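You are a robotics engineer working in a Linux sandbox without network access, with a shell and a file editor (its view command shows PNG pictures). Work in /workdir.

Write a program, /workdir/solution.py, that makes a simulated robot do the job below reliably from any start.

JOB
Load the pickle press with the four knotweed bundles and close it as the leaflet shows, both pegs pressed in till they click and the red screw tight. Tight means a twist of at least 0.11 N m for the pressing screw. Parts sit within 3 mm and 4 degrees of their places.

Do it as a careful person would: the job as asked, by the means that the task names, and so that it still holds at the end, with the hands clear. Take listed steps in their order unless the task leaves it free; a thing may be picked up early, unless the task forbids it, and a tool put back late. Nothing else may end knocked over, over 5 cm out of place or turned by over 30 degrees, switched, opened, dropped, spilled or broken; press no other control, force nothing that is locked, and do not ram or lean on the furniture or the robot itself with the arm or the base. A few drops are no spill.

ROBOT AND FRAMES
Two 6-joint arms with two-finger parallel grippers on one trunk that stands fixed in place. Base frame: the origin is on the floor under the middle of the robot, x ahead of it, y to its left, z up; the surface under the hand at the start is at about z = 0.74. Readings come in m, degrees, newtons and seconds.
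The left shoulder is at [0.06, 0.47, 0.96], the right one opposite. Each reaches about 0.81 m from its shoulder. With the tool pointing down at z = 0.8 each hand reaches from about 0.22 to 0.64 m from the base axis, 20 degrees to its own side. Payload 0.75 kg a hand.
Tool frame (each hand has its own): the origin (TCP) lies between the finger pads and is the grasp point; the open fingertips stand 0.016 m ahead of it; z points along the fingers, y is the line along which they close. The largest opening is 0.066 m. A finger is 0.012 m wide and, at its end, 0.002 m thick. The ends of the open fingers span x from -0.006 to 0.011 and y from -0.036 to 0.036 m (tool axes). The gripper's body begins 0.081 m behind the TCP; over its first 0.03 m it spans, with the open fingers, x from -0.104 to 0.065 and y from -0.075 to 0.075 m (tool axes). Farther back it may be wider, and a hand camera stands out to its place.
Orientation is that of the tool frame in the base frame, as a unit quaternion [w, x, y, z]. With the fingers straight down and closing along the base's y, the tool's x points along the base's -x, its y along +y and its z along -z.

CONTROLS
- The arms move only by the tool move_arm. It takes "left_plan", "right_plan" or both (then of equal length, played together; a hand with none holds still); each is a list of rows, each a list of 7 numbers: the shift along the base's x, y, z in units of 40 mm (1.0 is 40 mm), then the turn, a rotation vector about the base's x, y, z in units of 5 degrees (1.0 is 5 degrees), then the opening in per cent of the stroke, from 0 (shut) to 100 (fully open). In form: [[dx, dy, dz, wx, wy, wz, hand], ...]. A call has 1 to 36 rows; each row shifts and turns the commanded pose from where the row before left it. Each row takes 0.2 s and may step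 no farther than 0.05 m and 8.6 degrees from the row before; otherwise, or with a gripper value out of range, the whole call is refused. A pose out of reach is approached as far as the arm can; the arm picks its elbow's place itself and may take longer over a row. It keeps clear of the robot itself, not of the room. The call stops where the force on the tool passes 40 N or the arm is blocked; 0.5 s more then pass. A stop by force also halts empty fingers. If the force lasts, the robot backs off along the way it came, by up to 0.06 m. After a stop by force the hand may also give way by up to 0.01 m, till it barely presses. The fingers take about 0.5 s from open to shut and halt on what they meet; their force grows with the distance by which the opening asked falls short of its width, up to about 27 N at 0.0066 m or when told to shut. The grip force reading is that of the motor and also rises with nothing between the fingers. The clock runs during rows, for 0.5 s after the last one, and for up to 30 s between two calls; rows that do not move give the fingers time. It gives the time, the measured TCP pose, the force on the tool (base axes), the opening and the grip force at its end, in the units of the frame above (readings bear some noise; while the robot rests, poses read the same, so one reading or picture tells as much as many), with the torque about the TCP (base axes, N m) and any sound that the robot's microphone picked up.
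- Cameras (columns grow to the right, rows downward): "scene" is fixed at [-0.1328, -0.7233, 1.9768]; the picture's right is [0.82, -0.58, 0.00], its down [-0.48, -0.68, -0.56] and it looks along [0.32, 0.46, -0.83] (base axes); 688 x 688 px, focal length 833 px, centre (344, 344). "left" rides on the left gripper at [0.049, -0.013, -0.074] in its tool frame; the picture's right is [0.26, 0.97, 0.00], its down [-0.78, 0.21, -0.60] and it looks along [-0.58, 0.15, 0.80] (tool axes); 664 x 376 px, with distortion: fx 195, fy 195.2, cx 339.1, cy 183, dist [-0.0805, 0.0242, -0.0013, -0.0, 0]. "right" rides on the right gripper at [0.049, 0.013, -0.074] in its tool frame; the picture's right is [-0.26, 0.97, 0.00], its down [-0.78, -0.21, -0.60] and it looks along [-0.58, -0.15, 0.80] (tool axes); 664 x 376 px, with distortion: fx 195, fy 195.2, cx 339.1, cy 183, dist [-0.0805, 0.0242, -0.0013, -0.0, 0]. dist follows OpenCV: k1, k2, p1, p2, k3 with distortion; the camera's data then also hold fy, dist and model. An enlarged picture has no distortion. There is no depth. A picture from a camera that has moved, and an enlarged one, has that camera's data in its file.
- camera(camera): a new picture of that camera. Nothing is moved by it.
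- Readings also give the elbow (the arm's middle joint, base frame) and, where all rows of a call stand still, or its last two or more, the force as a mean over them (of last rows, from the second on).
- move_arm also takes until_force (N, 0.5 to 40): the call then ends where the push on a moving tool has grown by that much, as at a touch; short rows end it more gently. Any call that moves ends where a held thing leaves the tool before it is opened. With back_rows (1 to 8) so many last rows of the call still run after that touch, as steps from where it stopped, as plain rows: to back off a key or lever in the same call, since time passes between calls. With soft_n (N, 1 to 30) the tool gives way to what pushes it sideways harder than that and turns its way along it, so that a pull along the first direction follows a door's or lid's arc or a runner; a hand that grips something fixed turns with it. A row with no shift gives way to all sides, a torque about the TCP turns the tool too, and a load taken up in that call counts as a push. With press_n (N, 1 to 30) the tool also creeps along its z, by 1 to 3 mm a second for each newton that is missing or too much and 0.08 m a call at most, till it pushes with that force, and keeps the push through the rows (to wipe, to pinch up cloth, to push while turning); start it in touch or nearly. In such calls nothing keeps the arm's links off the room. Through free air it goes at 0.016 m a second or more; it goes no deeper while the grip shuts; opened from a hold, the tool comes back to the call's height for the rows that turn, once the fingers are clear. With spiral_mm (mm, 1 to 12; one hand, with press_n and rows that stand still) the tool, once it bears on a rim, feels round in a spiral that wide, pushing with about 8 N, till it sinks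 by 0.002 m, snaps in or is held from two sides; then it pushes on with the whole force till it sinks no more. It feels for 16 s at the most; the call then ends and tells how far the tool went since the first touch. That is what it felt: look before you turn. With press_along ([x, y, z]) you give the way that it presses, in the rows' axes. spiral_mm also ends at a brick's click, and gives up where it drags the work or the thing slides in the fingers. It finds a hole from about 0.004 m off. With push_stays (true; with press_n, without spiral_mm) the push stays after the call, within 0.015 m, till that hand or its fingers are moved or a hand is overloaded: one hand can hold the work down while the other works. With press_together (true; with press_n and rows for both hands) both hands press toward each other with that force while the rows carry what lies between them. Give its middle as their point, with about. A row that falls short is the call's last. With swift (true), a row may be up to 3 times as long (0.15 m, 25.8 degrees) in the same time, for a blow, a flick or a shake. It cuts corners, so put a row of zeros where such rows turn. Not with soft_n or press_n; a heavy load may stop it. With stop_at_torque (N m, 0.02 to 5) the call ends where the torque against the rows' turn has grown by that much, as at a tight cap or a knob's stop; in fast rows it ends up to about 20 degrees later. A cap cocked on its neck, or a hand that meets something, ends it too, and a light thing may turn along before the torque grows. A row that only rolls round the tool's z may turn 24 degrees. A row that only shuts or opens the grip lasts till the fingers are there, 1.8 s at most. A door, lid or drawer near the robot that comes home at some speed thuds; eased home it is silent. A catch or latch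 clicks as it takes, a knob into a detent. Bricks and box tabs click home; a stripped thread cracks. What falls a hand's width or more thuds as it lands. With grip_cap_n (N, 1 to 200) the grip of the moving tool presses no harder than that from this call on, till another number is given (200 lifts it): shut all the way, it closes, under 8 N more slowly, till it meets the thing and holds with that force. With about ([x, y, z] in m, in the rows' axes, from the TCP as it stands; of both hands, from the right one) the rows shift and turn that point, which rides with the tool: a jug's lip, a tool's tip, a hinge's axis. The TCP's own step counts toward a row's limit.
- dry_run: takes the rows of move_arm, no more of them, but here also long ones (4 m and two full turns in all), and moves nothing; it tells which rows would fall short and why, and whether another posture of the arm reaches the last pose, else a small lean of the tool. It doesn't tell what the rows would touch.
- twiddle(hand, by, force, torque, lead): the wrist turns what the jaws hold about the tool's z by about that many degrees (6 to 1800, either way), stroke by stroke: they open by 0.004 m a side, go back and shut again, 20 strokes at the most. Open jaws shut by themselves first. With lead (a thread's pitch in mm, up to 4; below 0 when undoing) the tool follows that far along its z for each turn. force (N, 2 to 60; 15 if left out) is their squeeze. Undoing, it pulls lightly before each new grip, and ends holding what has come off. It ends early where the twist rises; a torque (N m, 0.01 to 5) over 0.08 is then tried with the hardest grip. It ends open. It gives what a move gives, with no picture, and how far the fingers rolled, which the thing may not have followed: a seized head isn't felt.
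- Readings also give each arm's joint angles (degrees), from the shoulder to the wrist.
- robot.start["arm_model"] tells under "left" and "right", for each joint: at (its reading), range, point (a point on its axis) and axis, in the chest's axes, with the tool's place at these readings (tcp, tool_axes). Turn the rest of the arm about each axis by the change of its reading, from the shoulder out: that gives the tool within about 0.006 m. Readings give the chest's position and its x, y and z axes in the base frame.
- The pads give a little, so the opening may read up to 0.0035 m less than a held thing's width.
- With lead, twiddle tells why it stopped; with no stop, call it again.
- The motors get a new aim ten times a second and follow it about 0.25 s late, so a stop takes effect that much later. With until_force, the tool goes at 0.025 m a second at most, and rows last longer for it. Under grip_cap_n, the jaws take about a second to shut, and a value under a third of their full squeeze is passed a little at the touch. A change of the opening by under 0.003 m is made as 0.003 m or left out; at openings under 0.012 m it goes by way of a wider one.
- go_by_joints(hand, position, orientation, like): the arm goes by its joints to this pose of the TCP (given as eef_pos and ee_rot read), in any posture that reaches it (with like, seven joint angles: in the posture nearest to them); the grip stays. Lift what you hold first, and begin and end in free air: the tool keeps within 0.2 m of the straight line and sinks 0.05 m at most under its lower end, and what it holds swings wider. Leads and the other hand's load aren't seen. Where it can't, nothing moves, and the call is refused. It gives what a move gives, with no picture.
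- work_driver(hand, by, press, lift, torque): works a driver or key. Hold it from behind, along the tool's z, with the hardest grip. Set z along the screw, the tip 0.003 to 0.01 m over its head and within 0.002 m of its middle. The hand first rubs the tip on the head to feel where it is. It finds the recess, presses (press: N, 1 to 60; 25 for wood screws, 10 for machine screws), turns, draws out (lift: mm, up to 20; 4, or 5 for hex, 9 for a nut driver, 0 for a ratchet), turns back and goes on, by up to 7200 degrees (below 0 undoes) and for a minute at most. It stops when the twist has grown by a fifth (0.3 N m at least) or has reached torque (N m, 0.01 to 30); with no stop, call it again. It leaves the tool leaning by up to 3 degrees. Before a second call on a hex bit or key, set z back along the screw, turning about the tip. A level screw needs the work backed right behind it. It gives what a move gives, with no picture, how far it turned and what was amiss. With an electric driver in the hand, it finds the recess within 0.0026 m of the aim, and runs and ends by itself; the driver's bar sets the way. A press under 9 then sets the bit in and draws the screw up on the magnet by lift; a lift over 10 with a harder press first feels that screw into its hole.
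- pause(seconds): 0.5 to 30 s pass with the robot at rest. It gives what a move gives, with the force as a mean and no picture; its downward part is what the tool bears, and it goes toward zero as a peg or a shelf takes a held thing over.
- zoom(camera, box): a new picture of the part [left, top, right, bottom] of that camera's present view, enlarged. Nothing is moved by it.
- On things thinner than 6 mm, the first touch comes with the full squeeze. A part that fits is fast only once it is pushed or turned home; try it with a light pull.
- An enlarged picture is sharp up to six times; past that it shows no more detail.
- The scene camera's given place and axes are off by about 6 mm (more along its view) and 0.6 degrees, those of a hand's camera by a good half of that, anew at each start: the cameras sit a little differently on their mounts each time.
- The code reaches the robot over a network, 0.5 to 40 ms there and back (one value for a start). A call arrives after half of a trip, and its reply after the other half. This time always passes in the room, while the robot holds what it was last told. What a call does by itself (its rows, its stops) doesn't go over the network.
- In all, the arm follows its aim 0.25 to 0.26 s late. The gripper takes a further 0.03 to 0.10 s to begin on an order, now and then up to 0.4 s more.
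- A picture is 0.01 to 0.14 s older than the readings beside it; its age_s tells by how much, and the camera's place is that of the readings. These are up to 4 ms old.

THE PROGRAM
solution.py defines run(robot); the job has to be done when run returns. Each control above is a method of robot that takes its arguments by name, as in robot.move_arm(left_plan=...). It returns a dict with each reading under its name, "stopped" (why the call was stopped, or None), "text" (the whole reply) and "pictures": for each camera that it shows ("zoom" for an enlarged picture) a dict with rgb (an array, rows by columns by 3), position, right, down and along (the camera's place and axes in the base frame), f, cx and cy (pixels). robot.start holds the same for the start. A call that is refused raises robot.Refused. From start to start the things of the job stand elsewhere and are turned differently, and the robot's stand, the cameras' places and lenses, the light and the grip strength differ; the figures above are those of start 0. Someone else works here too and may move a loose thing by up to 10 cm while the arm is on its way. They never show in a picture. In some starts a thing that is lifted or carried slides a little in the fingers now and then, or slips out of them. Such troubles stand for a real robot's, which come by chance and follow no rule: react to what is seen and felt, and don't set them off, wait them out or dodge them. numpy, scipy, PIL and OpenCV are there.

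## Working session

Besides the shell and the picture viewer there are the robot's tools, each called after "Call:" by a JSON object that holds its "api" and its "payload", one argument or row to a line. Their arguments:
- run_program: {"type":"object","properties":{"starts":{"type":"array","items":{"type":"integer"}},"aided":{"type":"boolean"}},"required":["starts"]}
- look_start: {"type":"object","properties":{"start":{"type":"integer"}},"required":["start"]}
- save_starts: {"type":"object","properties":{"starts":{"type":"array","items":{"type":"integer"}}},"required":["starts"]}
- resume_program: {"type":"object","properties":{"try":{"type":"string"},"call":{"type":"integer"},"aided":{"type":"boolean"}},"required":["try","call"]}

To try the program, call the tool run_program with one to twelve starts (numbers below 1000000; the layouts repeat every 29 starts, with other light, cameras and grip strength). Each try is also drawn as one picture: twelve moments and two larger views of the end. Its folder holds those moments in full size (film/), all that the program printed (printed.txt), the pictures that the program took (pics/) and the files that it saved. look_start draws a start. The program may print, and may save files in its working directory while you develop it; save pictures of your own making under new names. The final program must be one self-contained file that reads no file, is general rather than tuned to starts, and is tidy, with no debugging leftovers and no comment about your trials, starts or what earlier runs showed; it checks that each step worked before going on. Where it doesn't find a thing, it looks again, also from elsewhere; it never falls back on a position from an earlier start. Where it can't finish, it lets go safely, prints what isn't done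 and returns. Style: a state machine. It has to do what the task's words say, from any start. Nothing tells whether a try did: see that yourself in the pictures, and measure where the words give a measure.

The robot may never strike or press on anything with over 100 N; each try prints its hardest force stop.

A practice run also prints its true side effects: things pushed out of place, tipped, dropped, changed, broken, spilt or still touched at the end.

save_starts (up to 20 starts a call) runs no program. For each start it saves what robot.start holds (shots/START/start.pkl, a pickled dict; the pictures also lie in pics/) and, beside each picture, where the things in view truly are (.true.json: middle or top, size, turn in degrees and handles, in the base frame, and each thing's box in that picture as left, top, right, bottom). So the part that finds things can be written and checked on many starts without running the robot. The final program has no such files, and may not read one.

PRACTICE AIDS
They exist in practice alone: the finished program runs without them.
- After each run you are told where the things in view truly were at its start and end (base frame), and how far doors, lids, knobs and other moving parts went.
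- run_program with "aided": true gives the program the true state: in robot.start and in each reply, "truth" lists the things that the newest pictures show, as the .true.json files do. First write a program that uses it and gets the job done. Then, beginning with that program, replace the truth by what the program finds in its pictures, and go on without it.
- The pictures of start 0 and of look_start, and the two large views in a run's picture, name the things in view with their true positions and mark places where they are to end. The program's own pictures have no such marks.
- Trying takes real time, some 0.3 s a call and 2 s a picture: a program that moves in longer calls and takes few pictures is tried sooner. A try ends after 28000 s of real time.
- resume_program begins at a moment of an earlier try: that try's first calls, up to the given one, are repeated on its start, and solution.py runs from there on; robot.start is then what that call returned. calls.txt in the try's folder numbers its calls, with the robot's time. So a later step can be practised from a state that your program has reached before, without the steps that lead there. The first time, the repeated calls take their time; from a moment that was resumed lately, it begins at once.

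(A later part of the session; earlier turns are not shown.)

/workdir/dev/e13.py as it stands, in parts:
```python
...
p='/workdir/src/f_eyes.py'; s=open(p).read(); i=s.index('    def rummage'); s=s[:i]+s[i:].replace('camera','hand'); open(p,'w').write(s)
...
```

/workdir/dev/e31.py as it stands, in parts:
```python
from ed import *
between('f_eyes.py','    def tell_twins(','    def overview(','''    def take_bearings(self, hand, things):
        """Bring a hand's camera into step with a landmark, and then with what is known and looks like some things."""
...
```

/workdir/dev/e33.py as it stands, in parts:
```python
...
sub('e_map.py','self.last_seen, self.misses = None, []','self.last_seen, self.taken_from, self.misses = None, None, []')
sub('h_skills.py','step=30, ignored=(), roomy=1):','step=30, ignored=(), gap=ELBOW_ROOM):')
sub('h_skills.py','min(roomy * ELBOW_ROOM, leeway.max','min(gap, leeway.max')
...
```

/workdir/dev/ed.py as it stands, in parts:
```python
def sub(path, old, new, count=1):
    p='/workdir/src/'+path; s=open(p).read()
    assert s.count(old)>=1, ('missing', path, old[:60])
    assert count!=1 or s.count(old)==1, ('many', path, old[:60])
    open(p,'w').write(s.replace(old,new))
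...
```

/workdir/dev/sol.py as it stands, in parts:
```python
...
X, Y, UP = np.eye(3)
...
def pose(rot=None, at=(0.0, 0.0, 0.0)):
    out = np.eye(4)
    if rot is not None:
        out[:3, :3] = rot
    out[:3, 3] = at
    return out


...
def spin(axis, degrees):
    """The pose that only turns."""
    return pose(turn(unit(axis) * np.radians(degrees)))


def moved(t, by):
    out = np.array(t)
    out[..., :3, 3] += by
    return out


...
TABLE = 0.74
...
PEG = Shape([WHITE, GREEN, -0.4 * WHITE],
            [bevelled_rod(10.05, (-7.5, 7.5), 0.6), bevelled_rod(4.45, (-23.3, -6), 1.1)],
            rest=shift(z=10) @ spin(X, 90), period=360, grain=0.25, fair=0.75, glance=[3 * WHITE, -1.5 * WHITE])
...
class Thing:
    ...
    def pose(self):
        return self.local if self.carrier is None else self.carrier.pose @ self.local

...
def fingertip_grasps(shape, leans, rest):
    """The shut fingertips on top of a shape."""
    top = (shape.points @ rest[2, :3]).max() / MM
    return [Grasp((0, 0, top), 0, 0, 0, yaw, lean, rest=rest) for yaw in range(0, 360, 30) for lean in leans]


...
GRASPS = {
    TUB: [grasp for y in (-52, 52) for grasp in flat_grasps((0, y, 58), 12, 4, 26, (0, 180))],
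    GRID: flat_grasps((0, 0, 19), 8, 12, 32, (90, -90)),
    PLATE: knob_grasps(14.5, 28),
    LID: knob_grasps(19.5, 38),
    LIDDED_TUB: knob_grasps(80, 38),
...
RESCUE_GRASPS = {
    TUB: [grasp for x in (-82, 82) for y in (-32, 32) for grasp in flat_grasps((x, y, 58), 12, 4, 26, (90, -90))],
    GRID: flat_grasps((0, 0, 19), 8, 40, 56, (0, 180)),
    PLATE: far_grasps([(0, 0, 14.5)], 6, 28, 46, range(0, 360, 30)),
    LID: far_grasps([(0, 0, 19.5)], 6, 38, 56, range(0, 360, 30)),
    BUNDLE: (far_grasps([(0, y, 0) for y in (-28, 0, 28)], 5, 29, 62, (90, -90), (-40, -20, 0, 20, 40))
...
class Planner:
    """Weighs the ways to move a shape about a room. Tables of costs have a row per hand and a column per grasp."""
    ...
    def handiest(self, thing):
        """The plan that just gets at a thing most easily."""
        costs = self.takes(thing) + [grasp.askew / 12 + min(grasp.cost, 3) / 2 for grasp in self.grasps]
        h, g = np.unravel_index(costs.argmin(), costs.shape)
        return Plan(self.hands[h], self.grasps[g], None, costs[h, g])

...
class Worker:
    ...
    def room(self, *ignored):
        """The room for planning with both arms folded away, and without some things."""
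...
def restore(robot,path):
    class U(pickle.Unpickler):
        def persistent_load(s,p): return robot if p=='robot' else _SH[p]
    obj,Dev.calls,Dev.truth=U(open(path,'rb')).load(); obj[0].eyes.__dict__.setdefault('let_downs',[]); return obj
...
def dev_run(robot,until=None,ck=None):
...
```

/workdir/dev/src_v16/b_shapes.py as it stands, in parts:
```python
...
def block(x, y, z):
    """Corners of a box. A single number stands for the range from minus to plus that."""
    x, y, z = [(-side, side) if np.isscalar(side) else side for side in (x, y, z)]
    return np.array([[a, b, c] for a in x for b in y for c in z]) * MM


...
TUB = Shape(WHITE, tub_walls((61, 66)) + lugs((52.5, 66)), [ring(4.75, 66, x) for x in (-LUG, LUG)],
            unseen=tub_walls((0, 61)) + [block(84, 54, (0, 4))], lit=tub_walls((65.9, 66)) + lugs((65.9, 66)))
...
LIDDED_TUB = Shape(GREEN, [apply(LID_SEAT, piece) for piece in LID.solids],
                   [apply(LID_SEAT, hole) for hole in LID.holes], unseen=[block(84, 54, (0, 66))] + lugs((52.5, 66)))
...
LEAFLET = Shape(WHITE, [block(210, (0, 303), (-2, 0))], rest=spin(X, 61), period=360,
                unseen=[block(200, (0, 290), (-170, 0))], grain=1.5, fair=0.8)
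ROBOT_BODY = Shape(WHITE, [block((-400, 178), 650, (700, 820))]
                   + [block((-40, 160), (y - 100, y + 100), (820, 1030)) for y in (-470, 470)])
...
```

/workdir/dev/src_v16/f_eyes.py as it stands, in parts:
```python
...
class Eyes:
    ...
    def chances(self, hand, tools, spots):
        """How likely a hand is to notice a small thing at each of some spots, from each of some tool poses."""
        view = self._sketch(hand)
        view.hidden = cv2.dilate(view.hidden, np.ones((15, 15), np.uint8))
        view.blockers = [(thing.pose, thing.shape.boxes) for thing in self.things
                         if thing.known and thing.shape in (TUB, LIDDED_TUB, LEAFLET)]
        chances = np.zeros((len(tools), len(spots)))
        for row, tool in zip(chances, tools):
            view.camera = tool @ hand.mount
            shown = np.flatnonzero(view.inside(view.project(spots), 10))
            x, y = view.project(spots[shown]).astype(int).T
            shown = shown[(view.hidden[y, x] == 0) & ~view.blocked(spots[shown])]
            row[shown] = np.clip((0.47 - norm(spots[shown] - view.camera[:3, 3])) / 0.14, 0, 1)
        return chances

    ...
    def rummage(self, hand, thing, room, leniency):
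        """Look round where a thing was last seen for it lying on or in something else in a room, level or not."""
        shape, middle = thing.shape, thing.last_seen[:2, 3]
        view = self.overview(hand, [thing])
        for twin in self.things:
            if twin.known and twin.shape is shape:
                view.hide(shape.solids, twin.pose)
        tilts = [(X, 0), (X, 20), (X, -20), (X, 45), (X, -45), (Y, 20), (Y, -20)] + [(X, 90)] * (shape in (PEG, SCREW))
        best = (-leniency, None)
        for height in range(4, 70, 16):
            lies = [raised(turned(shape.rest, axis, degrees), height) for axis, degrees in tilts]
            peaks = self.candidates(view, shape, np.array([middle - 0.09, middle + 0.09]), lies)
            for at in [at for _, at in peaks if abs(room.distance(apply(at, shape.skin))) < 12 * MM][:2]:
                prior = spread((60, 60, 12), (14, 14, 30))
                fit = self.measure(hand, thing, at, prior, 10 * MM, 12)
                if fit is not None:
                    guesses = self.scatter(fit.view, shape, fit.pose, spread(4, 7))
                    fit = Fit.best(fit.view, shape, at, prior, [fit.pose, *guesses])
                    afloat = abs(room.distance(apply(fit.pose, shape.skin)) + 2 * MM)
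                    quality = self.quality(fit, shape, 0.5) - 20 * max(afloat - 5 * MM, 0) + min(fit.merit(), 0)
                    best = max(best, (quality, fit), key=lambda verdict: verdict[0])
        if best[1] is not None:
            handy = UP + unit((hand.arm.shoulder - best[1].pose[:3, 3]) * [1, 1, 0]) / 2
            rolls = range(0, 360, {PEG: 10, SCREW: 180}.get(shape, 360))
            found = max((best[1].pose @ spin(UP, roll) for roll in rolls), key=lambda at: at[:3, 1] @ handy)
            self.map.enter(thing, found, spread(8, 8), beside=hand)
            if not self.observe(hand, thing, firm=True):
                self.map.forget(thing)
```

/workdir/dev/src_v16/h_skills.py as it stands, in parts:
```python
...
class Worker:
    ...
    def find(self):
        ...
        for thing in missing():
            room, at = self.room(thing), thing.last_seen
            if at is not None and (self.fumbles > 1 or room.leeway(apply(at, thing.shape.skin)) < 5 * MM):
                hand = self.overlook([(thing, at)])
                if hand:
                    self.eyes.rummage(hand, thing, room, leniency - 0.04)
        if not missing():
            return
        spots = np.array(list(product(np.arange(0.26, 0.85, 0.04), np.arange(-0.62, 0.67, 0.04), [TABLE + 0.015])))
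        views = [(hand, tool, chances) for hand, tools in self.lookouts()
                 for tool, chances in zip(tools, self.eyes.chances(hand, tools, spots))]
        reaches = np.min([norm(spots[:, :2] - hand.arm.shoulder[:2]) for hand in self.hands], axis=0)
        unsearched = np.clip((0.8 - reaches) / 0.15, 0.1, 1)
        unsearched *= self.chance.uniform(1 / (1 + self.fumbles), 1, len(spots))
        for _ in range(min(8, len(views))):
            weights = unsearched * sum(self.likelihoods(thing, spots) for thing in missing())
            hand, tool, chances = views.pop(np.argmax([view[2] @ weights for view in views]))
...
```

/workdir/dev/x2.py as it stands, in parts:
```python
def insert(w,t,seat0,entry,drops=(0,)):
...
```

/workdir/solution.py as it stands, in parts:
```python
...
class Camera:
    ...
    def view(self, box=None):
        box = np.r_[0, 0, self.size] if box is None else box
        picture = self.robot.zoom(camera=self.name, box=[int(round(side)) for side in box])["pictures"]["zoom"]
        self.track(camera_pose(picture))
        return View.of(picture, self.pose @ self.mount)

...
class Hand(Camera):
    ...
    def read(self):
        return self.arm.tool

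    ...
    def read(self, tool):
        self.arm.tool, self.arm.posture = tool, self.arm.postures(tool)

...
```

```bash
cd /workdir; sed -n 140,672p src/i_job.py
```

```text
                    if bool(hand.load) != (way == self.park):
                        way(hand)
        states = list(State)
        print("Not done: " + "; ".join(left.value for left in states[states.index(state):-2]))

    # -- steps common to all parts

    def loose(self, things):
        """Those things that are not fitted yet; if one of them is in a hand or in the tub, just that one."""
        things = [thing for thing in things if thing.carrier is not self.tub]
        return [thing for thing in things if thing.carrier or self.over_tub(thing)][:1] or things

    def over_tub(self, thing):
        return (abs(self.in_tub(thing)[:2, 3]) < [0.11, 0.054]).all()

    def in_tub(self, thing):
        return inverse(self.tub.pose) @ thing.pose

    def vacant(self, seats, things):
        return [seat for seat in seats
                if not any(thing.carrier is self.tub and gap(thing.local, seat.at)[0] < 12 * MM for thing in things)]

    def easiest(self, things, seat):
        """The thing that is most easily brought to a seat."""
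        def cost(thing):
            planner = Planner(self.room(thing), self.hands, GRASPS[thing.shape])
            takes = planner.takes(thing)
            return min(planner.direct(takes, puts).cost, 12 + takes.min())

        if len(things) == 1:
            return things[0]
        puts = Planner(self.room(), self.hands, GRASPS[things[0].shape]).puts(seat.goals(self.tub))
        return min(things, key=cost)

    def over(self, hand, goal, height):
        """The tool pose that holds the load some mm over a pose in the tub's frame."""
        return self.tub.pose @ raised(goal, height) @ inverse(hand.load.local)

    def post_watcher(self, hand, tool):
        """Bring the other hand to where it sees the tub, and the load with the tool at a pose. Returns that hand."""
        watcher, at = self.other(hand), tool @ hand.load.local
        obstacles = hand.obstacles(tool)
        middle = (at[:3, 3] + apply(self.tub.pose, RIM_SEAT.at[:3, 3]) / 2) / 1.5
        room = Room(self.room_for(watcher).obstacles + obstacles + hand.burden(tool))
        tools, costs = self.posts(watcher, middle, room)
        if len(tools) == 0:
            return None
        rays = unit(at[:3, 3] - (tools @ watcher.mount)[:, :3, 3])
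        merits = (self.eyes.shares(watcher, tools, hand.load, at, obstacles)
                  + 1.5 * self.eyes.shares(watcher, tools, self.tub, self.tub.pose)
                  + np.minimum(norm(np.cross(rays, unit(at[:3, 3] - (tool @ hand.mount)[:3, 3]))), 0.85)
                  + 0.4 * np.minimum(abs(rays @ tool[:3, 1]), 0.5))
        self.travel(watcher, tools[(merits - costs + self.whims(len(costs))).argmax()])
        self.look(watcher, self.tub)
        return watcher

    def see_tub(self, camera):
        """Bring a camera into step with the tub, by its rim and by the grid while that is in sight."""
        bare = self.grid.carrier is self.tub and sum(bundle.carrier is self.tub for bundle in self.bundles) < 2
        return any([self.eyes.observe(camera, self.tub), bare and self.eyes.observe(camera, self.grid, firm=True)])

    def sight(self, hand, watcher=None, hole=None):
        """Measure the load against the tub, or against a hole in it, with both hands' cameras."""
        def sees_tub(camera):
            if hole is not None:
                return self.eyes.pinpoint(camera, self.tub, apply(self.tub.pose, hole))
            return thing is self.lid or self.see_tub(camera)

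        thing = hand.load
        sunk = thing is self.plate and self.in_tub(thing)[2, 3] < 56 * MM  # its edges would be mixed up with the rim
        load_seen, tub_seen = [sunk or self.see_load(hand, hand)], []
        if watcher:
            tub_seen.append(sees_tub(watcher))
            load_seen.append(sunk or self.see_load(watcher, hand))
        tub_seen.append(sees_tub(hand))
        if not any(load_seen) or thing.shape in COVERS and not (load_seen[-1] or self.fumbles > 2):
            raise Setback(f"the {thing.name} is not to be made out in the fingers")
        if not any(tub_seen) and not (thing.shape in COVERS and self.fumbles > 0):
            raise Setback("the tub is not to be seen")

    def can_go_on(self, hand, goal, height):
        """Whether a load, as it now lies in the fingers, can still be put at a pose in the tub's frame from here."""
        tools = np.array([self.over(hand, goal, height + mm) for mm in (0, 14)])
        return (gap(tools[0], hand.pose)[1] < 15 and self.clearances(hand, tools).min() > 0
                and self.onward(hand, Goals(self.tub.pose @ goal[None], height + 14)).cost < 8)

    def hover(self, hand, watcher, goal, height, tolerance, hole=None):
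        """Hold the load lined up (within a tolerance, mm) some mm over a pose in the tub's frame."""
        thing = hand.load
        marks = thing.shape.bounds if hole is None else np.array([thing.shape.points[:, 2].min() * UP, 0 * UP])
        for attempt in range(7):
            level = height + (0 if attempt else 9)
            target = self.over(hand, goal, level)
            self.settle(hand, self.over(hand, goal, level + 14), target, tries=min(2 + attempt, 4))
            self.sight(hand, watcher, hole)
            distance, angle = gap(inverse(hand.grasp.tool), thing.local)
            if (distance > 5 * MM or angle > 7) and not self.can_go_on(hand, goal, level):
                raise Slide(f"the {thing.name} has slid in the fingers")
            misses = (apply(self.in_tub(thing), marks) - apply(goal, marks)) / MM - level * UP
            if (attempt or tolerance > 2) and abs(misses * [1, 1, 0.3]).max() < tolerance * (0.85 + 0.15 * attempt):
                return
        raise Setback(f"the {thing.name} could not be lined up")

    def bring(self, thing, seat, margin, tolerance, hole=None):
        """Fetch a thing and hold it a margin (mm) short of entering at its seat.

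        Returns the hand, the watching hand if there is one, and the pose aimed at in the tub's frame.
        """
        plan = self.fetch(thing, seat.goals(self.tub))
        hand, goal = plan.hand, seat.poses[plan.choice]
        height = seat.entry + margin - (goal[2, 3] - seat.at[2, 3]) / MM
        watcher = self.post_watcher(hand, self.over(hand, goal, height))
        if not watcher:
            self.park(self.other(hand))
        if thing.shape not in COVERS or not watcher:
            self.face(hand, self.tub, self.over(hand, goal, height + 20))
            self.look(hand, self.tub)
        self.travel(hand, self.over(hand, goal, height + 25))
        self.map.loosen(thing, spread((1.5, 0.1, 1.5), (0.3, 2, 0.3), hand.pose))
        self.hover(hand, watcher, goal, height, tolerance, hole)
        return hand, watcher, goal

    def enter_tub(self, hand, goal, heights, give=5.5):
        """Lower the load into the tub through some heights over its goal; the hand may trail by give (all mm)."""
        if self.lower(hand, self.over(hand, goal, 0), heights, give) > heights[-1] + give:
            self.line(hand, raised(hand.pose, 15))
            raise Setback(f"the {hand.load.name} caught on the tub")

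    def sits(self, thing, cameras, seat, within):
        """Look at a part at its seat, and count it as fitted if it is within (mm, degrees) of it. Tells which."""
        local = self.in_tub(thing)
        flat = moved(spin(UP, yaw_of(local)), np.r_[local[:2, 3], seat.at[2, 3]])
        self.map.enter(thing, self.tub.pose @ flat, spread((1.5, 1.5, 0.5), (0.7, 0.7, 1.5)), self.tub, self.tub)
        self.map.loosen(self.tub, spread((1, 1, 0), (0, 0, 0.6)))
        seen = any([self.see_tub(camera) and self.eyes.observe(camera, thing) for camera in cameras if camera])
        distance, angle = min((gap(thing.local, seat.at @ spin(UP, yaw)) for yaw in (0, 180)), key=lambda off: off[1])
        if not (seen and distance < within[0] * MM and angle < within[1]):
            self.map.enter(thing, thing.pose, spread(1, 1), beside=thing)
        return thing.carrier is self.tub

    def review(self, thing, hand, watcher, seat, within):
        """Make sure that a part that was just let go sits in its place."""
        self.face(hand, thing, hand.pose, 1.0)
        if not self.sits(thing, (hand, watcher), seat, within):
            raise Setback(f"the {thing.name} does not sit in its place")

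    def lay(self, hand, watcher, goal):
        """Let the load go at a pose in the tub's frame, just over its seat, so that nothing is dragged along."""
        marks = hand.load.shape.bounds
        for _ in range(3):
            self.settle(hand, self.over(hand, goal, 8), self.over(hand, goal, 0), within=0.8 * MM, tries=3)
            self.map.loosen(self.tub, spread((0.5, 0.5, 0), (0, 0, 0.3)))
            self.sight(hand, watcher)
            misses = (apply(self.in_tub(hand.load), marks) - apply(goal, marks)) / MM
            if abs(misses.mean(0) * [1, 1, 0.4]).max() < 0.8 and abs(misses[:, :2]).max() < 1.8:
                break
        else:
            if norm(misses.mean(0)[:2]) > 2.3 and self.fumbles < 3:
                raise Setback(f"the {hand.load.name} does not come to its place")
        self.let_go(hand)

    def fit_flat(self, thing, seat):
        """Put the grid or the plate into the tub."""
        hand, watcher, goal = self.bring(thing, seat, 11, 1.1)
        self.settle(hand, self.over(hand, goal, seat.entry + 11), self.over(hand, goal, seat.entry), tries=4)
        self.enter_tub(hand, goal, seat.entry - np.array([9, 17]), 3.5)
        held = thing.local
        self.see_load(hand, hand)
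        if angle_between(self.in_tub(thing)[:3, 2], UP) > 5:
            raise Setback(f"the {thing.name} is askew")
        if thing is self.plate and gap(held, thing.local)[0] > 2.5 * MM:  # more than the tub's walls allow
            self.hold(hand, thing, held)
        self.enter_tub(hand, goal, [height for height in (32, 18, 6) if height < seat.entry - 17])
        self.sight(hand, watcher)
        self.lay(hand, watcher, goal)
        self.review(thing, hand, watcher, seat, (4.5, 3.5))

    # -- states

    def survey(self):
        for hand in self.hands:
            if hand not in self.calibrated:
                if not hand.calibrate() and self.fumbles < 4:
                    self.line(hand, moved(hand.pose, 0.025 * X))
                    raise Setback(f"the {hand.name} camera could not make out its fingers")
                self.calibrated.add(hand)
        self.find()
        return State.TUB

    def turning_efforts(self, sites, spare):
        """How awkward it would be to turn the screw with the tub at each of some sites, or a spare bit (m) farther."""
        wings = sites[:, None] @ [SCREW_SEAT.at @ spin(UP, yaw) @ WING_GRASPS[0].tool for yaw in (0, 120, 240)]
        return np.min([strain(hand, moved(wings, spare * unit((wings[..., :3, 3] - hand.arm.shoulder) * [1, 1, 0])), 50)
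                       for hand in self.hands], (0, 2))

    def efforts(self, sites):
        """How awkward the rest of the job would be with the tub at each of some sites."""
        home = pose(at=TABLE * UP)
        bundles = [bundle for bundle in self.bundles if bundle.carrier is not self.tub]
        steps = [(self.grid, GRID_SEAT), *zip(bundles, self.vacant(BUNDLE_SEATS, self.bundles)),
                 (self.plate, PLATE_SEAT), (self.lid, RIM_SEAT), *zip(self.pegs, PEG_SEATS), (self.screw, SCREW_SEAT)]
        steps = [(thing, seat) for thing, seat in steps if thing.carrier is not self.tub and thing in self.things]
        total = np.minimum(2 * self.turning_efforts(sites, 0.015), 200)
        for thing, seat in steps:
            press = Room([(TUB, home)] + [(GRID, home @ GRID_SEAT.at)] * (thing.shape is BUNDLE))
            planner = Planner(press, self.hands, GRASPS[thing.shape])
            takes = np.minimum(Planner(self.room(thing), self.hands, planner.grasps).takes(thing), 8)
            goals = seat.poses[::2] if thing.shape.period == 360 else seat.poses[-2:]
            fits = np.array([planner.misfits[g] + planner.place_cost(home @ goals[0], g) if np.isfinite(misfit)
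                             else np.inf for g, misfit in enumerate(planner.misfits)])
            usable = np.isfinite(fits)
            tools = sites[:, None, None] @ goals[:, None] @ planner.tools[usable]
            costs = [strain(hand, tools, seat.entry + 25) + (fits + take)[usable]
                     for hand, take in zip(self.hands, takes)]
            total += np.minimum(np.min(costs, (0, 2, 3)), 30)
        return total

    def place_tub(self):
        """Choose the tub's site. Things that lie there are moved aside first, one at a time."""
        tub = self.tub
        movable = [thing for thing in self.things if thing.shape in GRASPS and thing.carrier is None
                   and thing is not tub and thing not in self.moved_aside]
        sites = self.stages(tub, range(-104, 81, 26), range(-90, 91, 30), 18, movable)
        sites = np.vstack([tub.pose[None], sites[:len(sites) // 2]])
        footprints = apply(sites, TUB.skin)
        gaps = np.array([Room([(thing.shape, thing.pose)]).leeway(footprints) for thing in movable]
                        + [self.room(tub, *movable).leeway(footprints)])
        in_the_way = gaps[:-1] < ELBOW_ROOM
        in_the_way[:, 0] = False
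        efforts = self.efforts(sites) + 10 * np.exp(-gaps[-1] / (25 * MM))
        efforts += np.where(in_the_way, 8, 7 * np.exp(-gaps[:-1] / (25 * MM))).sum(0)
        best, extra = efforts.argmin(), efforts - efforts.min()
        bearable = 6 + 3 * self.fumbles ** 2 + 8 * (self.grid.carrier is tub)
        if tub.carrier is None and extra[0] >= bearable and in_the_way[:, best].any():
            self.move_aside(movable[in_the_way[:, best].argmax()], sites[best])
            return State.TUB
        if tub.carrier is not None or extra[0] >= bearable:
            free = 1 + np.flatnonzero(~in_the_way[:, 1:].any(0))
            sites = np.vstack([sites[free], sites[free] @ spin(UP, 180)])
            plan = self.fetch(tub, Goals(sites, surcharges=np.tile(extra[free], 2)))
            self.set_down(plan.hand, sites[plan.choice])
            self.face(plan.hand, tub, plan.hand.pose)
            self.look(plan.hand, tub)
        self.site = tub.pose
        return self.pending

    def move_aside(self, thing, site):
        """Take a thing away from the tub's site to where it will be handy."""
        stages = self.stages(thing)
        gaps = Room([(TUB, site)]).leeway(apply(stages, thing.shape.skin))
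        if not (gaps > 0.035).any():
            self.moved_aside.add(thing)
            raise Setback(f"there is no other place for the {thing.name}")
        stages, gaps = stages[gaps > 0.035], gaps[gaps > 0.035]
        plan = self.fetch(thing, Goals(stages, surcharges=20 * abs(gaps - 0.08)))
        self.set_down(plan.hand, stages[plan.choice])
        self.moved_aside.add(thing)

    def fit_grid(self):
        self.fit_flat(self.grid, GRID_SEAT)
        return State.BUNDLES

    def fit_bundle(self):
        seats, bundles = self.vacant(BUNDLE_SEATS, self.bundles), self.loose(self.bundles)
        if not seats:
            return State.PLATE
        bundle = self.easiest(bundles, seats[0])
        if bundle.carrier is None and self.over_tub(bundle):
            hand = self.inspect(self.tub, [bundle, bundle])
            self.map.loosen(bundle, spread((2, 2, 1), 2))
            self.look(hand, bundle)
            seat = min(seats, key=lambda seat: gap(seat.at, self.in_tub(bundle))[0])
            local = self.in_tub(bundle)
            if abs((local - seat.at)[:3, 3]).max() < 12 * MM and abs(local[1, 1]) > np.cos(np.radians(15)):
                within = self.bundle_tolerance() * (0.6 if bundle in self.crooked else 1)
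                if not self.sits(bundle, [hand], seat, within):
                    self.straighten(bundle, seat)
                return State.BUNDLES
        hand, watcher, goal = self.bring(bundle, seats[0], 7, 2.5)
        self.enter_tub(hand, goal, (38, 22, 8))
        self.lay_bundle(hand, watcher, goal, seats[0])
        return State.BUNDLES

    def lay_bundle(self, hand, watcher, goal, seat):
        """Let a bundle go over its bay, allowing for how the lower fingertip shoves it aside as it falls past."""
        bundle, half = hand.load, hand.grasp.freed / 2
        self.sight(hand, watcher)
        tips = apply(inverse(self.tub.pose) @ hand.pose, np.array([[0, -half, 16 * MM], [0, half, 16 * MM]]))
        beside = tips[tips[:, 2].argmin(), 0] - self.in_tub(bundle)[0, 3]
        tipped = np.ptp(tips[:, 2]) > 0.7 * half
        allowance = np.sign(beside) * np.clip(14.7 * MM - abs(beside), 1.7 * MM * tipped, 3.4 * MM)
        self.crooked.discard(bundle)
        self.lay(hand, watcher, moved(goal, (seat.at[0, 3] + allowance - goal[0, 3]) * X))
        self.review(bundle, hand, watcher, seat, self.bundle_tolerance())

    def bundle_tolerance(self):
        """How far (mm, degrees) a bundle may seem to lie off: less while it is easy to get at and little was tried."""
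        hemmed_in = sum(self.over_tub(bundle) for bundle in self.bundles) > 2
        return np.add((1.7, 2.1), 0.35 * hemmed_in + 0.07 * self.straightenings)

    def bundles_lie_right(self):
        """Look over all four bundles. Those that are off their places count as loose again."""
        hand = self.inspect(self.tub, self.bundles)
        places = [self.in_tub(bundle) for bundle in self.bundles]
        seats = [min(BUNDLE_SEATS, key=lambda seat: gap(seat.at, place)[0]) for place in places]
        within = self.bundle_tolerance() + ((0.55, 0.9) if self.plate.carrier else 0.2)
        self.straightenings += 0.5
        self.crooked = {bundle for bundle, at in zip(self.bundles, seats) if not self.sits(bundle, [hand], at, within)}
        return not self.crooked

    def straighten(self, bundle, seat):
        """Set right a bundle that lies in its bay but off its place, or else take out its neighbour first."""
        self.straightenings += 1
        self.crooked.add(bundle)
        if self.straightenings > self.MOST_STRAIGHTENINGS:
            print("Not done: a bundle lies in its bay, but could not be brought quite to its place.")
            self.map.enter(bundle, bundle.pose, spread(0, 0), beside=bundle, carrier=self.tub)
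            return
        planner, goals = Planner(self.room(bundle), self.hands, BAY_GRASPS), seat.goals(self.tub, 30)
        plan = planner.direct(3 * planner.takes(bundle), planner.puts(goals))
        if np.isinf(plan.cost):
            self.take_out_neighbour(bundle)
            return
        hand = plan.hand
        self.take(plan, bundle, 12)
        revised = self.onward(hand, goals)
        goal = seat.poses[(revised if np.isfinite(revised.cost) else plan).choice]
        self.lay_bundle(hand, self.post_watcher(hand, hand.pose), goal, seat)

    def take_out_neighbour(self, bundle):
        """Put aside a bundle that lies next to another in the tub, to make room for the fingers."""
        for other in self.bundles:
            if other is not bundle and self.over_tub(other) and gap(other.pose, bundle.pose)[0] < 55 * MM:
                plan = Planner(self.room(other), self.hands, BAY_GRASPS).handiest(other)
                if np.isfinite(plan.cost):
                    self.take(plan, other, 70)
                    return self.put_aside(plan.hand)
        raise Setback("no hand can straighten the bundle")

    def fit_plate(self):
        """Put the plate in. The bundles are looked over before each attempt, since a jolt to the tub shifts them."""
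        worthwhile = self.straightenings + self.fumbles <= self.MOST_STRAIGHTENINGS and not self.over_tub(self.plate)
        if worthwhile and not self.bundles_lie_right():
            if self.plate.carrier:
                self.put_aside(self.plate.carrier)
            return State.BUNDLES
        self.fit_flat(self.plate, PLATE_SEAT)
        return State.LID

    def lid_is_down(self):
        """Whether all of the lid's lip has sunk into the tub."""
        local = self.in_tub(self.lid)
        highest = apply(local, block(79, 49, (0, 0)))[:, 2].max()
        return highest < RIM_SEAT.at[2, 3] + 2.7 * MM and angle_between(local[:3, 2], UP) < 1.6

    def fit_lid(self):
        tub, lid = self.tub, self.lid
        hand, watcher, goal = self.bring(lid, RIM_SEAT, 10, 1.3)
        self.line(hand, self.over(hand, goal, 5))
        hand.arm.feel(-hand.local[2, :3], 8, 4)
        self.check(hand)
        for _ in range(2):
            self.map.loosen(lid, spread(0.5, 1))
            self.sight(hand, watcher)
            if self.lid_is_down():
                break
        else:
            self.map.loosen(tub, spread((7, 7, 0), (0, 0, 3)))
            self.line(hand, raised(hand.pose, 30))
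            raise Setback("the lid did not sink into the tub")
        self.let_go(hand)
        self.map.loosen(lid, spread(1, 0.7))
        seen = [self.eyes.observe(camera, lid) for camera in (watcher, hand) if camera]
        if not (any(seen) and self.lid_is_down()):
            raise Setback("the lid does not sit in its place")
        level = moved(spin(UP, yaw_of(lid.pose @ inverse(goal))), np.r_[lid.pose[:2, 3], tub.pose[2, 3]])
        self.map.enter(tub, level, spread((1, 1, 1.5), 0.7), beside=lid)
        tub.shape = LIDDED_TUB
        self.things.remove(lid)
        return State.PEGS

    def plug(self, thing, seat):
        """Bring a peg or the screw to its hole and put its tip in. Returns what bring does."""
        hole = seat.at[:3, 3] + (seat.entry * MM + thing.shape.points[:, 2].min()) * UP
        hand, watcher, goal = self.bring(thing, seat, 5, 0.9, hole)
        for _ in range(3):
            heights = seat.entry - np.array([0, 3, 6, 9])
            if self.lower(hand, self.over(hand, goal, 0), heights) < seat.entry - 3.5:
                return hand, watcher, goal
            self.hover(hand, watcher, goal, seat.entry + 5, 0.9, hole)
        raise Setback(f"the {thing.name} did not find its hole")

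    def push_till_click(self, hand, target):
        """Push straight down over a tool pose, harder and harder and with a wiggle. Tells whether a click was heard."""
        arm = hand.arm
        arm.heard = ""
        for force in range(6, 28, 3):
            forces = 3.5 * (force > 10) * np.array([X, Y, -X, -Y, 0 * X]) - force * UP
            there = moved(target, (hand.pose[2, 3] - target[2, 3]) * UP)
            pushed = arm.push(hand.as_read(there), forces @ hand.local[:3, :3])
            clicked = "snap" in arm.heard or "click" in arm.heard
            if clicked or not pushed or hand.pose[2, 3] < target[2, 3] - 9 * MM:
                break
        arm.resync()
        self.check(hand)
        return clicked

    def make_sure_it_is_in(self, hand, watcher, seat):
        """Keep hold of a peg or the screw, and lift it off, unless it is seen to stand in its hole."""
        thing = hand.load
        self.map.loosen(thing, spread((2, 0.2, 2), (1, 8, 1), hand.pose))
        self.map.loosen(self.tub, spread((2, 2, 0), (0, 0, 1.5)))
        with suppress(Setback):
            self.sight(hand, watcher)
            local = self.in_tub(thing)
            if angle_between(local[:3, 2], UP) < 12 and local[2, 3] < seat.at[2, 3] + (seat.entry - 4) * MM:
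                return
        self.line(hand, raised(hand.pose, 25))
        raise Setback(f"the {thing.name} did not go into its hole")

    def stand_in_hole(self, thing, seat, hand, watcher):
        """Let go of a peg or the screw in its hole, and see that it stands there."""
        self.let_go(hand)
        local = self.in_tub(thing)
        upright = moved(spin(UP, yaw_of(local)), np.r_[seat.at[:2, 3], local[2, 3]])
        self.map.enter(thing, self.tub.pose @ upright, spread((0.7, 0.7, 2.5), 2.5), beside=self.tub, carrier=self.tub)
        self.map.loosen(self.tub, spread((3, 3, 0), (0, 0, 2)))
        seen = [self.eyes.observe(camera, self.tub) and self.eyes.observe(camera, thing)
                for camera in (watcher, hand) if camera]
        return any(seen) and gap(thing.local, seat.at)[0] < 12 * MM

    def press_peg(self, peg):
        """Press a peg that stands in its hole home with the fingertips."""
        hand, tips = self.touch(peg, self.tub, fingertip_grasps(PEG, range(-24, 25, 12), np.eye(4)))
        clicked = self.push_till_click(hand, raised(tips, -5))
        depth = tips[2, 3] - hand.pose[2, 3]
        self.line(hand, raised(hand.pose, 45))
        peg.local = moved(peg.local, -depth * UP)
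        self.map.loosen(peg, spread((0.5, 0.5, 2), 1))
        self.map.loosen(self.tub, spread((3, 3, 0), (0, 0, 2)))
        self.look(hand, self.tub)
        if not clicked and not (self.eyes.observe(hand, peg) and peg.local[2, 3] < PEG_SEATS[0].at[2, 3] + 2 * MM):
            raise Setback("the peg did not click")
        self.clicked.add(peg)

    def fit_peg(self):
        standing = [peg for peg in self.pegs if peg.carrier is self.tub and peg not in self.clicked]
        seats = self.vacant(PEG_SEATS, self.pegs)
        if standing:
            self.press_peg(standing[0])
        elif seats:
            peg = self.easiest(self.loose(self.pegs), seats[0])
            hand, watcher, goal = self.plug(peg, seats[0])
            if self.push_till_click(hand, self.over(hand, goal, 0)):
                self.clicked.add(peg)
            else:
                self.make_sure_it_is_in(hand, watcher, seats[0])
            if not self.stand_in_hole(peg, seats[0], hand, watcher) and peg not in self.clicked:
                self.map.forget(peg)
                raise Setback("the peg does not stand in its hole")
        return State.PEGS if standing or seats else State.SCREW

    def fit_screw(self):
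        hand, watcher, goal = self.plug(self.screw, SCREW_SEAT)
        if self.lower(hand, self.over(hand, goal, 0), (5, 2, -1, -4, -7), (6, 5, 4, 4, 4)) > 5:
            raise Setback("the screw stuck in its hole")
        hand.arm.resync()
        if not self.stand_in_hole(self.screw, SCREW_SEAT, hand, watcher):
            self.map.forget(self.screw)
            raise Setback("the screw does not stand in its hole")
        return State.TIGHTEN

    def screw_axis(self):
        return self.tub.pose @ moved(spin(UP, yaw_of(self.screw.local)), self.screw.local[2, 3] * UP)

    def tighten(self):
        """Turn the screw by its wings, half a turn at a time, till it holds against the twist."""
        tub, screw = self.tub, self.screw
        options = [(strain(hand, self.screw_axis() @ grasp.tool, 50), hand, grasp.tool) for hand in self.hands
                   for grasp in WING_GRASPS
                   if -166 < hand.arm.postures(hand.as_read(self.screw_axis() @ grasp.tool))[5] < 16]
        if not options:
            raise Setback("no hand reaches the screw from above")
        _, hand, wings = min(options, key=lambda option: option[0])
        arm = hand.arm
        self.park(self.other(hand))
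        self.retreat(hand)
        arm.grip(Arm.OPEN)
        self.face(hand, tub, raised(self.screw_axis() @ wings, 50))
        self.look(hand, tub)
        self.travel(hand, raised(self.screw_axis() @ wings, 42))
        self.look(hand, tub)
        self.map.loosen(screw, spread((0.3, 0.3, 1), (0.5, 0.5, 3)))
        if not self.eyes.observe(hand, screw):
            raise Setback("the screw is not to be made out")
        self.settle(hand, raised(self.screw_axis() @ wings, 36), raised(self.screw_axis() @ wings, 21))
        push = 2 * MM
        for _ in range(14):
            self.line(hand, self.screw_axis() @ wings)
            if abs(arm.grip(0) - 55.5 * MM) > 3 * MM:
                arm.grip(Arm.OPEN)
                raise Setback("the fingers did not close on the screw's wings")
            start, before = arm.posture[5], tub.pose
            held = inverse(hand.pose) @ screw.pose
            degrees = min(180, 140 - start)
            tight = (arm.twist(arm.commanded @ shift(x=2.6), degrees, THREAD_PITCH * degrees / 360 + push, NEARLY_TIGHT)
                     and arm.snug(arm.commanded @ shift(x=2.6), push, TIGHT))
            at = hand.pose @ held
            arm.grip(Arm.OPEN)
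            arm.resync()
            self.map.loosen(tub, spread((2, 2, 0), (0, 0, 5)))
            self.look(hand, tub)
            along = (yaw_of(before) - yaw_of(tub.pose) + 180) % 360 - 180
            sunk = THREAD_PITCH * (arm.posture[5] - start - along) / 360
            screw.local = moved(spin(UP, yaw_of(inverse(tub.pose) @ at)), (screw.local[2, 3] - sunk) * UP)
            self.map.loosen(screw, spread((0.3, 0.3, 1), (0.5, 0.5, 2)))
            self.eyes.observe(hand, screw)
            if tight and screw.local[2, 3] < SCREW_SEAT.at[2, 3] - 7 * MM:
                self.line(hand, raised(hand.pose, 45))
                return State.CLEAR
            push = min(push + 4 * MM * (along > 5), 10 * MM)
            wings = wings if arm.posture[5] < 16 else spin(UP, 180) @ wings
            self.check(hand, arm.follow([arm.postures(hand.as_read(raised(self.screw_axis() @ wings, 3)))]))
        raise Setback("the screw does not get tight")

    def clear(self):
        for hand in self.hands:
            self.park(hand)
        return State.DONE


def run(robot):
    PressJob(robot).run()
```

```bash
cd /workdir; cat > dev/u32.py <<'E'
import sys,json; sys.path.insert(0,'/workdir/dev')
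from sol import *
P=builtins.print
D='runs/089_start188/'
job=restore(None,D+'ck_PEGS_713.pkl')[0]
peg=[p for p in job.pegs if p.carrier is None][0]
P(peg.pose.round(2))
for x in (0.188,0.2,0.215,0.23):
  row=[]
  for yaw in range(0,360,30):
    peg.local=moved(spin(UP,yaw)@PEG.rest,np.array([x,-0.058,TABLE]))
    a=Planner(job.room(peg),job.hands,GRASPS[PEG]).handiest(peg).cost
    b=Planner(job.room(peg),job.hands,RESCUE_GRASPS[PEG],stretch=4.5).handiest(peg).cost
    c=Planner(job.room(peg),job.hands,fingertip_grasps(PEG, range(-63, 64, 9), PEG.rest)).handiest(peg).cost
    row.append('%d:%.0f/%.0f/%.0f'%(yaw,a,b,c))
  P(x,' '.join(row))
P(peg.pose[:3,2])
E
python3 dev/u32.py
```

```text
[[-1.   -0.   -0.06  0.27]
 [-0.06  0.    1.   -0.03]
 [ 0.    1.   -0.    0.75]
 [ 0.    0.    0.    1.  ]]
0.188 0:3/2/1 30:inf/6/1 60:inf/5/1 90:1/2/1 120:inf/5/1 150:inf/6/1 180:2/2/1 210:inf/5/1 240:2/5/1 270:2/2/1 300:inf/5/1 330:inf/4/1
0.2 0:2/2/0 30:4/4/0 60:1/2/0 90:1/2/0 120:4/4/0 150:4/4/0 180:2/2/0 210:4/4/0 240:2/2/0 270:2/2/0 300:2/4/0 330:2/2/0
0.215 0:2/2/0 30:2/3/0 60:1/2/0 90:1/2/0 120:2/2/0 150:2/2/0 180:2/2/0 210:2/2/0 240:2/2/0 270:2/2/0 300:2/2/0 330:2/2/0
0.23 0:2/2/0 30:1/2/0 60:1/2/0 90:1/2/0 120:2/2/0 150:2/2/0 180:2/2/0 210:2/2/0 240:2/2/0 270:2/2/0 300:2/2/0 330:2/2/0
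[-0.5  -0.87  0.  ]
```

```bash
cd /workdir; cat > dev/e34.py <<'E'
from ed import *
sub('b_shapes.py', "block((-400, 178), 650, (700, 820))", "block((-400, 178), 650, (765, 820))")
sub('h_skills.py', "np.arange(0.26, 0.85, 0.04), np.arange(-0.62, 0.67, 0.04)", "np.arange(0.2, 0.85, 0.04), np.arange(-0.62, 0.67, 0.04)")
sub('f_eyes.py', """                         if thing.known and thing.shape in (TUB, LIDDED_TUB, LEAFLET)]
""", """                         if thing.known and thing.shape in (TUB, LIDDED_TUB, LEAFLET)]
        view.blockers.append((np.eye(4), ROBOT_BODY.boxes))
""")
sub('f_eyes.py', "np.array([middle - 0.09, middle + 0.09])", "np.array([middle - 0.11, middle + 0.11])")
E
cd dev; python3 e34.py; cd ..; python3 dev/build.py; cp dev/final_v8.py solution.py; python3 dev/u31.py; grep -l "restore(" dev/x*.py; cat dev/x21.py; cat dev/build.py; sed -n 60,80p dev/hook.py
```

```text
[[-0.26 -0.78 -0.58  0.05]
 [ 0.97 -0.2  -0.15  0.01]
 [ 0.   -0.6   0.8  -0.07]
 [ 0.    0.    0.    1.  ]]
[ 0.27 -0.05  0.79] 0.0194
[(np.float32(0.42), array([ 0.19, -0.06,  0.75])), (np.float32(0.41), array([ 0.19, -0.06,  0.75])), (np.float32(0.32), array([ 0.19, -0.06,  0.75])), (np.float32(0.31), array([ 0.19, -0.06,  0.75])), (np.float32(0.18), array([0.3 , 0.09, 0.75]))]
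dev/x10.py
dev/x11.py
dev/x16.py
dev/x17.py
dev/x18.py
dev/x2.py
dev/x3.py
dev/x4.py
dev/x5.py
dev/x6.py
dev/x7.py
dev/x8.py
_enter=PressJob.enter_tub
def _inject(s,hand,*a,**k):
    if hand.load is s.plate and not getattr(s,'injected',False):
        s.injected=True
        if int(os.getcwd().split('start')[-1])%2==0:
            s.line(hand,raised(hand.pose,15)); raise Setback('INJECTED')
    return _enter(s,hand,*a,**k)
PressJob.enter_tub=_inject
def run(robot): dev_run(robot)
import glob,sys
src=''.join(open(f).read() for f in sorted(glob.glob('/workdir/src/?_*.py')))
if 'final' in sys.argv: open('/workdir/solution.py','w').write(src)
else:
    open('/workdir/dev/sol.py','w').write(src+'\n\n'+open('/workdir/dev/hook.py').read())
    exp=[a for a in sys.argv[1:] if a.endswith('.py')]
    open('/workdir/solution.py','w').write("import sys; sys.path.insert(0,'/workdir/dev')\nfrom sol import *\n"+(open(exp[0]).read() if exp else 'run=dev_run\n'))
    if Dev.keep and not thing.known: snap(fit.view,[(thing.shape,expected,(0,200,255)),(thing.shape,fit.pose,(0,0,255))],camera.name+'_'+thing.name)
wrap_method(Eyes,'measure',_m)
def dump(name,v,shape,**k):
    os.makedirs('o',exist_ok=True)
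    pickle.dump(dict(png=cv2.imencode('.png',v.rgb)[1],hidden=np.packbits(v.hidden),focal=v.focal,centre=v.centre,camera=v.camera,blockers=v.blockers,shape=[n for n,x in _SH.items() if x is shape][0],exp=Dev.lastexp,prior=Dev.lastprior,truth=Dev.truth.get(TUB if shape is LIDDED_TUB else shape),**k),open('o/%04d_%s.pkl'%(Dev.calls,name.replace(' ','_')),'wb'))
def _cf(s,r,cam,t,at):
    say('examine',t.name,'%.2f'%r[0],at[:3,3].round(3))
    if Dev.lastfit is not None and Dev.lastfit.match>.5: dump('c_%s_%s'%(cam.name,t.name),Dev.lastfit.view,t.shape,found=Dev.lastfit.pose,result=r[0])
wrap_method(Eyes,'examine',_cf)
wrap_method(Eyes,'adopt',lambda s,r,c,t,*a: say('FOUND',c.name,t.name,t.pose[:3,3].round(3),versus(t.shape,t.pose)))
_cands=Eyes.candidates; Eyes.candidates=lambda s,*a: _cands(*a)
wrap_method(Eyes,'candidates',lambda s,r,*a: say('cands',np.array([x[0] for x in r[:8]]),'t %.0f'%(time.time()-Dev.t0)))
wrap_method(Hand,'calibrate',lambda s,r: say('calib',s.name,r,s.mount[:3,3]*1000))
_SH={n:v for n,v in list(globals().items()) if isinstance(v,Shape)}
def checkpoint(obj,tag):
    class P(pickle.Pickler):
        def persistent_id(s,o):
            if isinstance(o,Spy): return 'robot'
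            if isinstance(o,Shape): return [n for n,v in _SH.items() if v is o][0]
    with open('ck_%s_%d.pkl'%(tag,Dev.calls),'wb') as f: P(f).dump((obj,Dev.calls,Dev.truth))
def restore(robot,path):
```

```bash
cd /workdir; cat dev/x18.py; grep -n "def dev_run" -A22 dev/hook.py
```

```text
import glob
def yaws(robot,side):
    r=robot.camera(camera=side); d={t['name']:t for t in r['truth']}
    return [(n[-5:],d[n]['yaw'],d[n]['centre'][2]) for n in ('pressing screw','pickle press lid') if n in d]
def run(robot):
    robot=Spy(robot); job,first=restore(robot,glob.glob('/workdir/runs/065_start111/ck_TIGHTEN*')[0])
    old=Arm.snug
    def snug(arm,*a):
        say('SNUG before',arm.posture[5],arm.reply[arm.side+'_moment'],yaws(robot,arm.side))
        r=old(arm,*a)
        say('SNUG after',r,arm.posture[5],arm.reply[arm.side+'_moment'],yaws(robot,arm.side))
        return r
    Arm.snug=snug
    say(job.tighten()); say('SNUG end',yaws(robot,'left'),yaws(robot,'right')); job.clear()
159:def dev_run(robot,until=None,ck=None):
160-    robot=Spy(robot); Dev.until=until; first=State.SURVEY
161-    job=PressJob(robot) if ck is None else None
162-    if ck: job,first=restore(robot,ck); job.handlers={k:getattr(job,v) for k,v in _HANDLERS.items()}
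163-    job.handlers={k:_logged(job,k,f) for k,f in job.handlers.items()}
164-    if ck and first is not State.SURVEY: job.handlers[State.SURVEY]=lambda: first
165-    try: job.run()
166-    except SystemExit: pass
167-    except Exception: say('CRASH',traceback.format_exc()); builtins.print(traceback.format_exc()[-600:])
168-    say('FINAL',all_true(job))
169-    say('END t %.0f cpu %.0f'%(time.time()-Dev.t0,time.process_time()))
170-_HANDLERS=dict(zip(State,'survey place_tub fit_grid fit_bundle fit_plate fit_lid fit_peg fit_screw tighten clear'.split()))
171-wrap_method(Eyes,'rummage',lambda s,r,c,t,*a: say('RUMMAGE',t.name,t.known and (t.pose[:3,3].round(3),angle_between(t.pose[:3,:3]@t.shape.rest[2,:3],UP).round(),versus(t.shape,t.pose))))
172-wrap_method(Planner,'handiest',lambda s,r,*a: say('handiest %.1f'%r.cost,r.hand.name,*ylr(r.grasp,a[0].shape),r.grasp.askew,r.grasp.width))
173-wrap_method(PressJob,'move_aside',lambda s,r,t,site: say('ASIDE',t.name,t.pose[:2,3].round(3),'site',site[:2,3].round(3)))
174-wrap_method(PressJob,'place_tub',lambda s,r: say('SITE',s.tub.pose[:2,3].round(3),yaw_of(s.tub.pose).round()))
175-
176-def ylr(g,shape):
177-    R=DOWN[:3,:3].T@shape.rest[:3,:3]@g.tool[:3,:3]
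178-    y,r,l=Rotation.from_matrix(R).as_euler('ZXY',degrees=True); return round(-y),round(l),round(r)
```

```bash
cd /workdir; cat > dev/x23.py <<'E'
def run(robot): dev_run(robot, ck='/workdir/runs/089_start188/ck_PEGS_978.pkl')
E
python3 dev/build.py dev/x23.py
```

```text
(no output)
```

Call:
{"api": "resume_program", "payload": {
  "try": "089_start188",
  "call": 978,
  "aided": true
}}

```text
start 188: the program ran to its end; ended at 1575 s after 395 calls; force stops 0; side effects: none; picture: runs/090_start188/film.png
truly, at the start (base frame, m): pickle press tub middle [0.365, 0.089, 0.773], turned -149.0 degrees; drain grid middle [0.36, 0.266, 0.761], turned 0.0 degrees; knotweed bundle middle [0.451, 0.529, 0.754], turned 43.0 degrees; knotweed bundle middle [0.333, 0.393, 0.762], turned -2.0 degrees; knotweed bundle middle [0.387, 0.389, 0.762], turned 1.0 degrees; knotweed bundle middle [0.494, 0.401, 0.759], turned 132.0 degrees; pressing plate middle [0.363, -0.135, 0.758], turned 0.0 degrees; pickle press lid middle [0.362, -0.255, 0.761], turned 0.0 degrees; locking peg middle [0.273, -0.037, 0.75], turned -87.0 degrees; pressing screw middle [0.418, -0.443, 0.753], turned 28.0 degrees; knotweed bundle board middle [0.36, 0.328, 0.744], turned -90.0 degrees; pickle press board middle [0.362, -0.239, 0.754], turned -90.0 degrees; pickle press leaflet middle [0.631, 0.061, 0.873], turned -91.0 degrees
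truly, at the end (base frame, m): pickle press tub middle [0.346, 0.074, 0.773], turned -180.0 degrees; drain grid middle [0.346, 0.073, 0.757], turned -180.0 degrees; knotweed bundle middle [0.369, 0.074, 0.762], turned -179.0 degrees; knotweed bundle middle [0.286, 0.073, 0.762], turned 1.0 degrees; knotweed bundle middle [0.322, 0.074, 0.762], turned 1.0 degrees; knotweed bundle middle [0.407, 0.074, 0.762], turned 1.0 degrees; pressing plate middle [0.345, 0.073, 0.786], turned 0.0 degrees; pickle press lid middle [0.347, 0.073, 0.813], turned -180.0 degrees; locking peg middle [0.25, 0.073, 0.811], turned -102.0 degrees; locking peg middle [0.442, 0.074, 0.811], turned -166.0 degrees; pressing screw middle [0.347, 0.073, 0.821], turned 120.0 degrees; knotweed bundle board middle [0.36, 0.328, 0.744], turned -90.0 degrees; pickle press board middle [0.362, -0.238, 0.754], turned -90.0 degrees
[1373] The press is loaded and closed, both pegs have clicked and the screw is tight.
```

```bash
cd /workdir; grep -E "PRINT|FOUND|RUMMAGE|TOOK|STATE" runs/090_start188/dev.txt | cut -c1-170 | head -20; python3 dev/build.py final; cp solution.py dev/final_v9.py; rm -rf dev/src_v16; cp -r src dev/src_v16; awk 'length>120' solution.py | wc -l; python3 -m pyflakes solution.py 2>&1 | head; python3 -c "import ast;ast.parse(open('solution.py').read())"
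```

```text
[978 1067] STATE PEGS t 335 cpu 1
[994 1073] PRINT Trying to press both pegs in till they click: the peg is not where it was
[1027 1095] RUMMAGE peg (array([ 0.55, -0.62,  0.8 ]), np.float64(40.0), 'err [ 367.3 -559.4   49.1] yaw 89.6')
[1027 1095] STATE PEGS t 396 cpu 31
[1027 1095] PRINT Trying to press both pegs in till they click: no hand can get at the peg
[1028 1121] STATE PEGS t 400 cpu 33
[1044 1129] PRINT Trying to press both pegs in till they click: the peg is not where it was
[1073 1150] RUMMAGE peg False
[1141 1219] FOUND right peg [ 0.19 -0.06  0.75] err [ 8.3 -1.8  0. ] yaw 1.4
[1141 1219] STATE PEGS t 516 cpu 86
[1158 1246] TOOK peg right yaw lean roll -90 24 -18 cost 8.5
[1171 1262] PRINT Trying to press both pegs in till they click: the peg has slid in the fingers
[1173 1267] STATE PEGS t 541 cpu 93
[1220 1314] STATE PEGS t 579 cpu 97
[1220 1314] STATE SCREW t 579 cpu 97
[1237 1343] TOOK screw right yaw lean roll 0 0 0 cost 3.0
[1265 1383] TOOK screw right yaw lean roll -90 40 0 cost 2.6
[1304 1427] STATE TIGHTEN t 640 cpu 107
[1372 1572] STATE CLEAR t 714 cpu 110
[1373 1575] PRINT The press is loaded and closed, both pegs have clicked and the screw is tight.
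0
python3.13: No module named pyflakes
```

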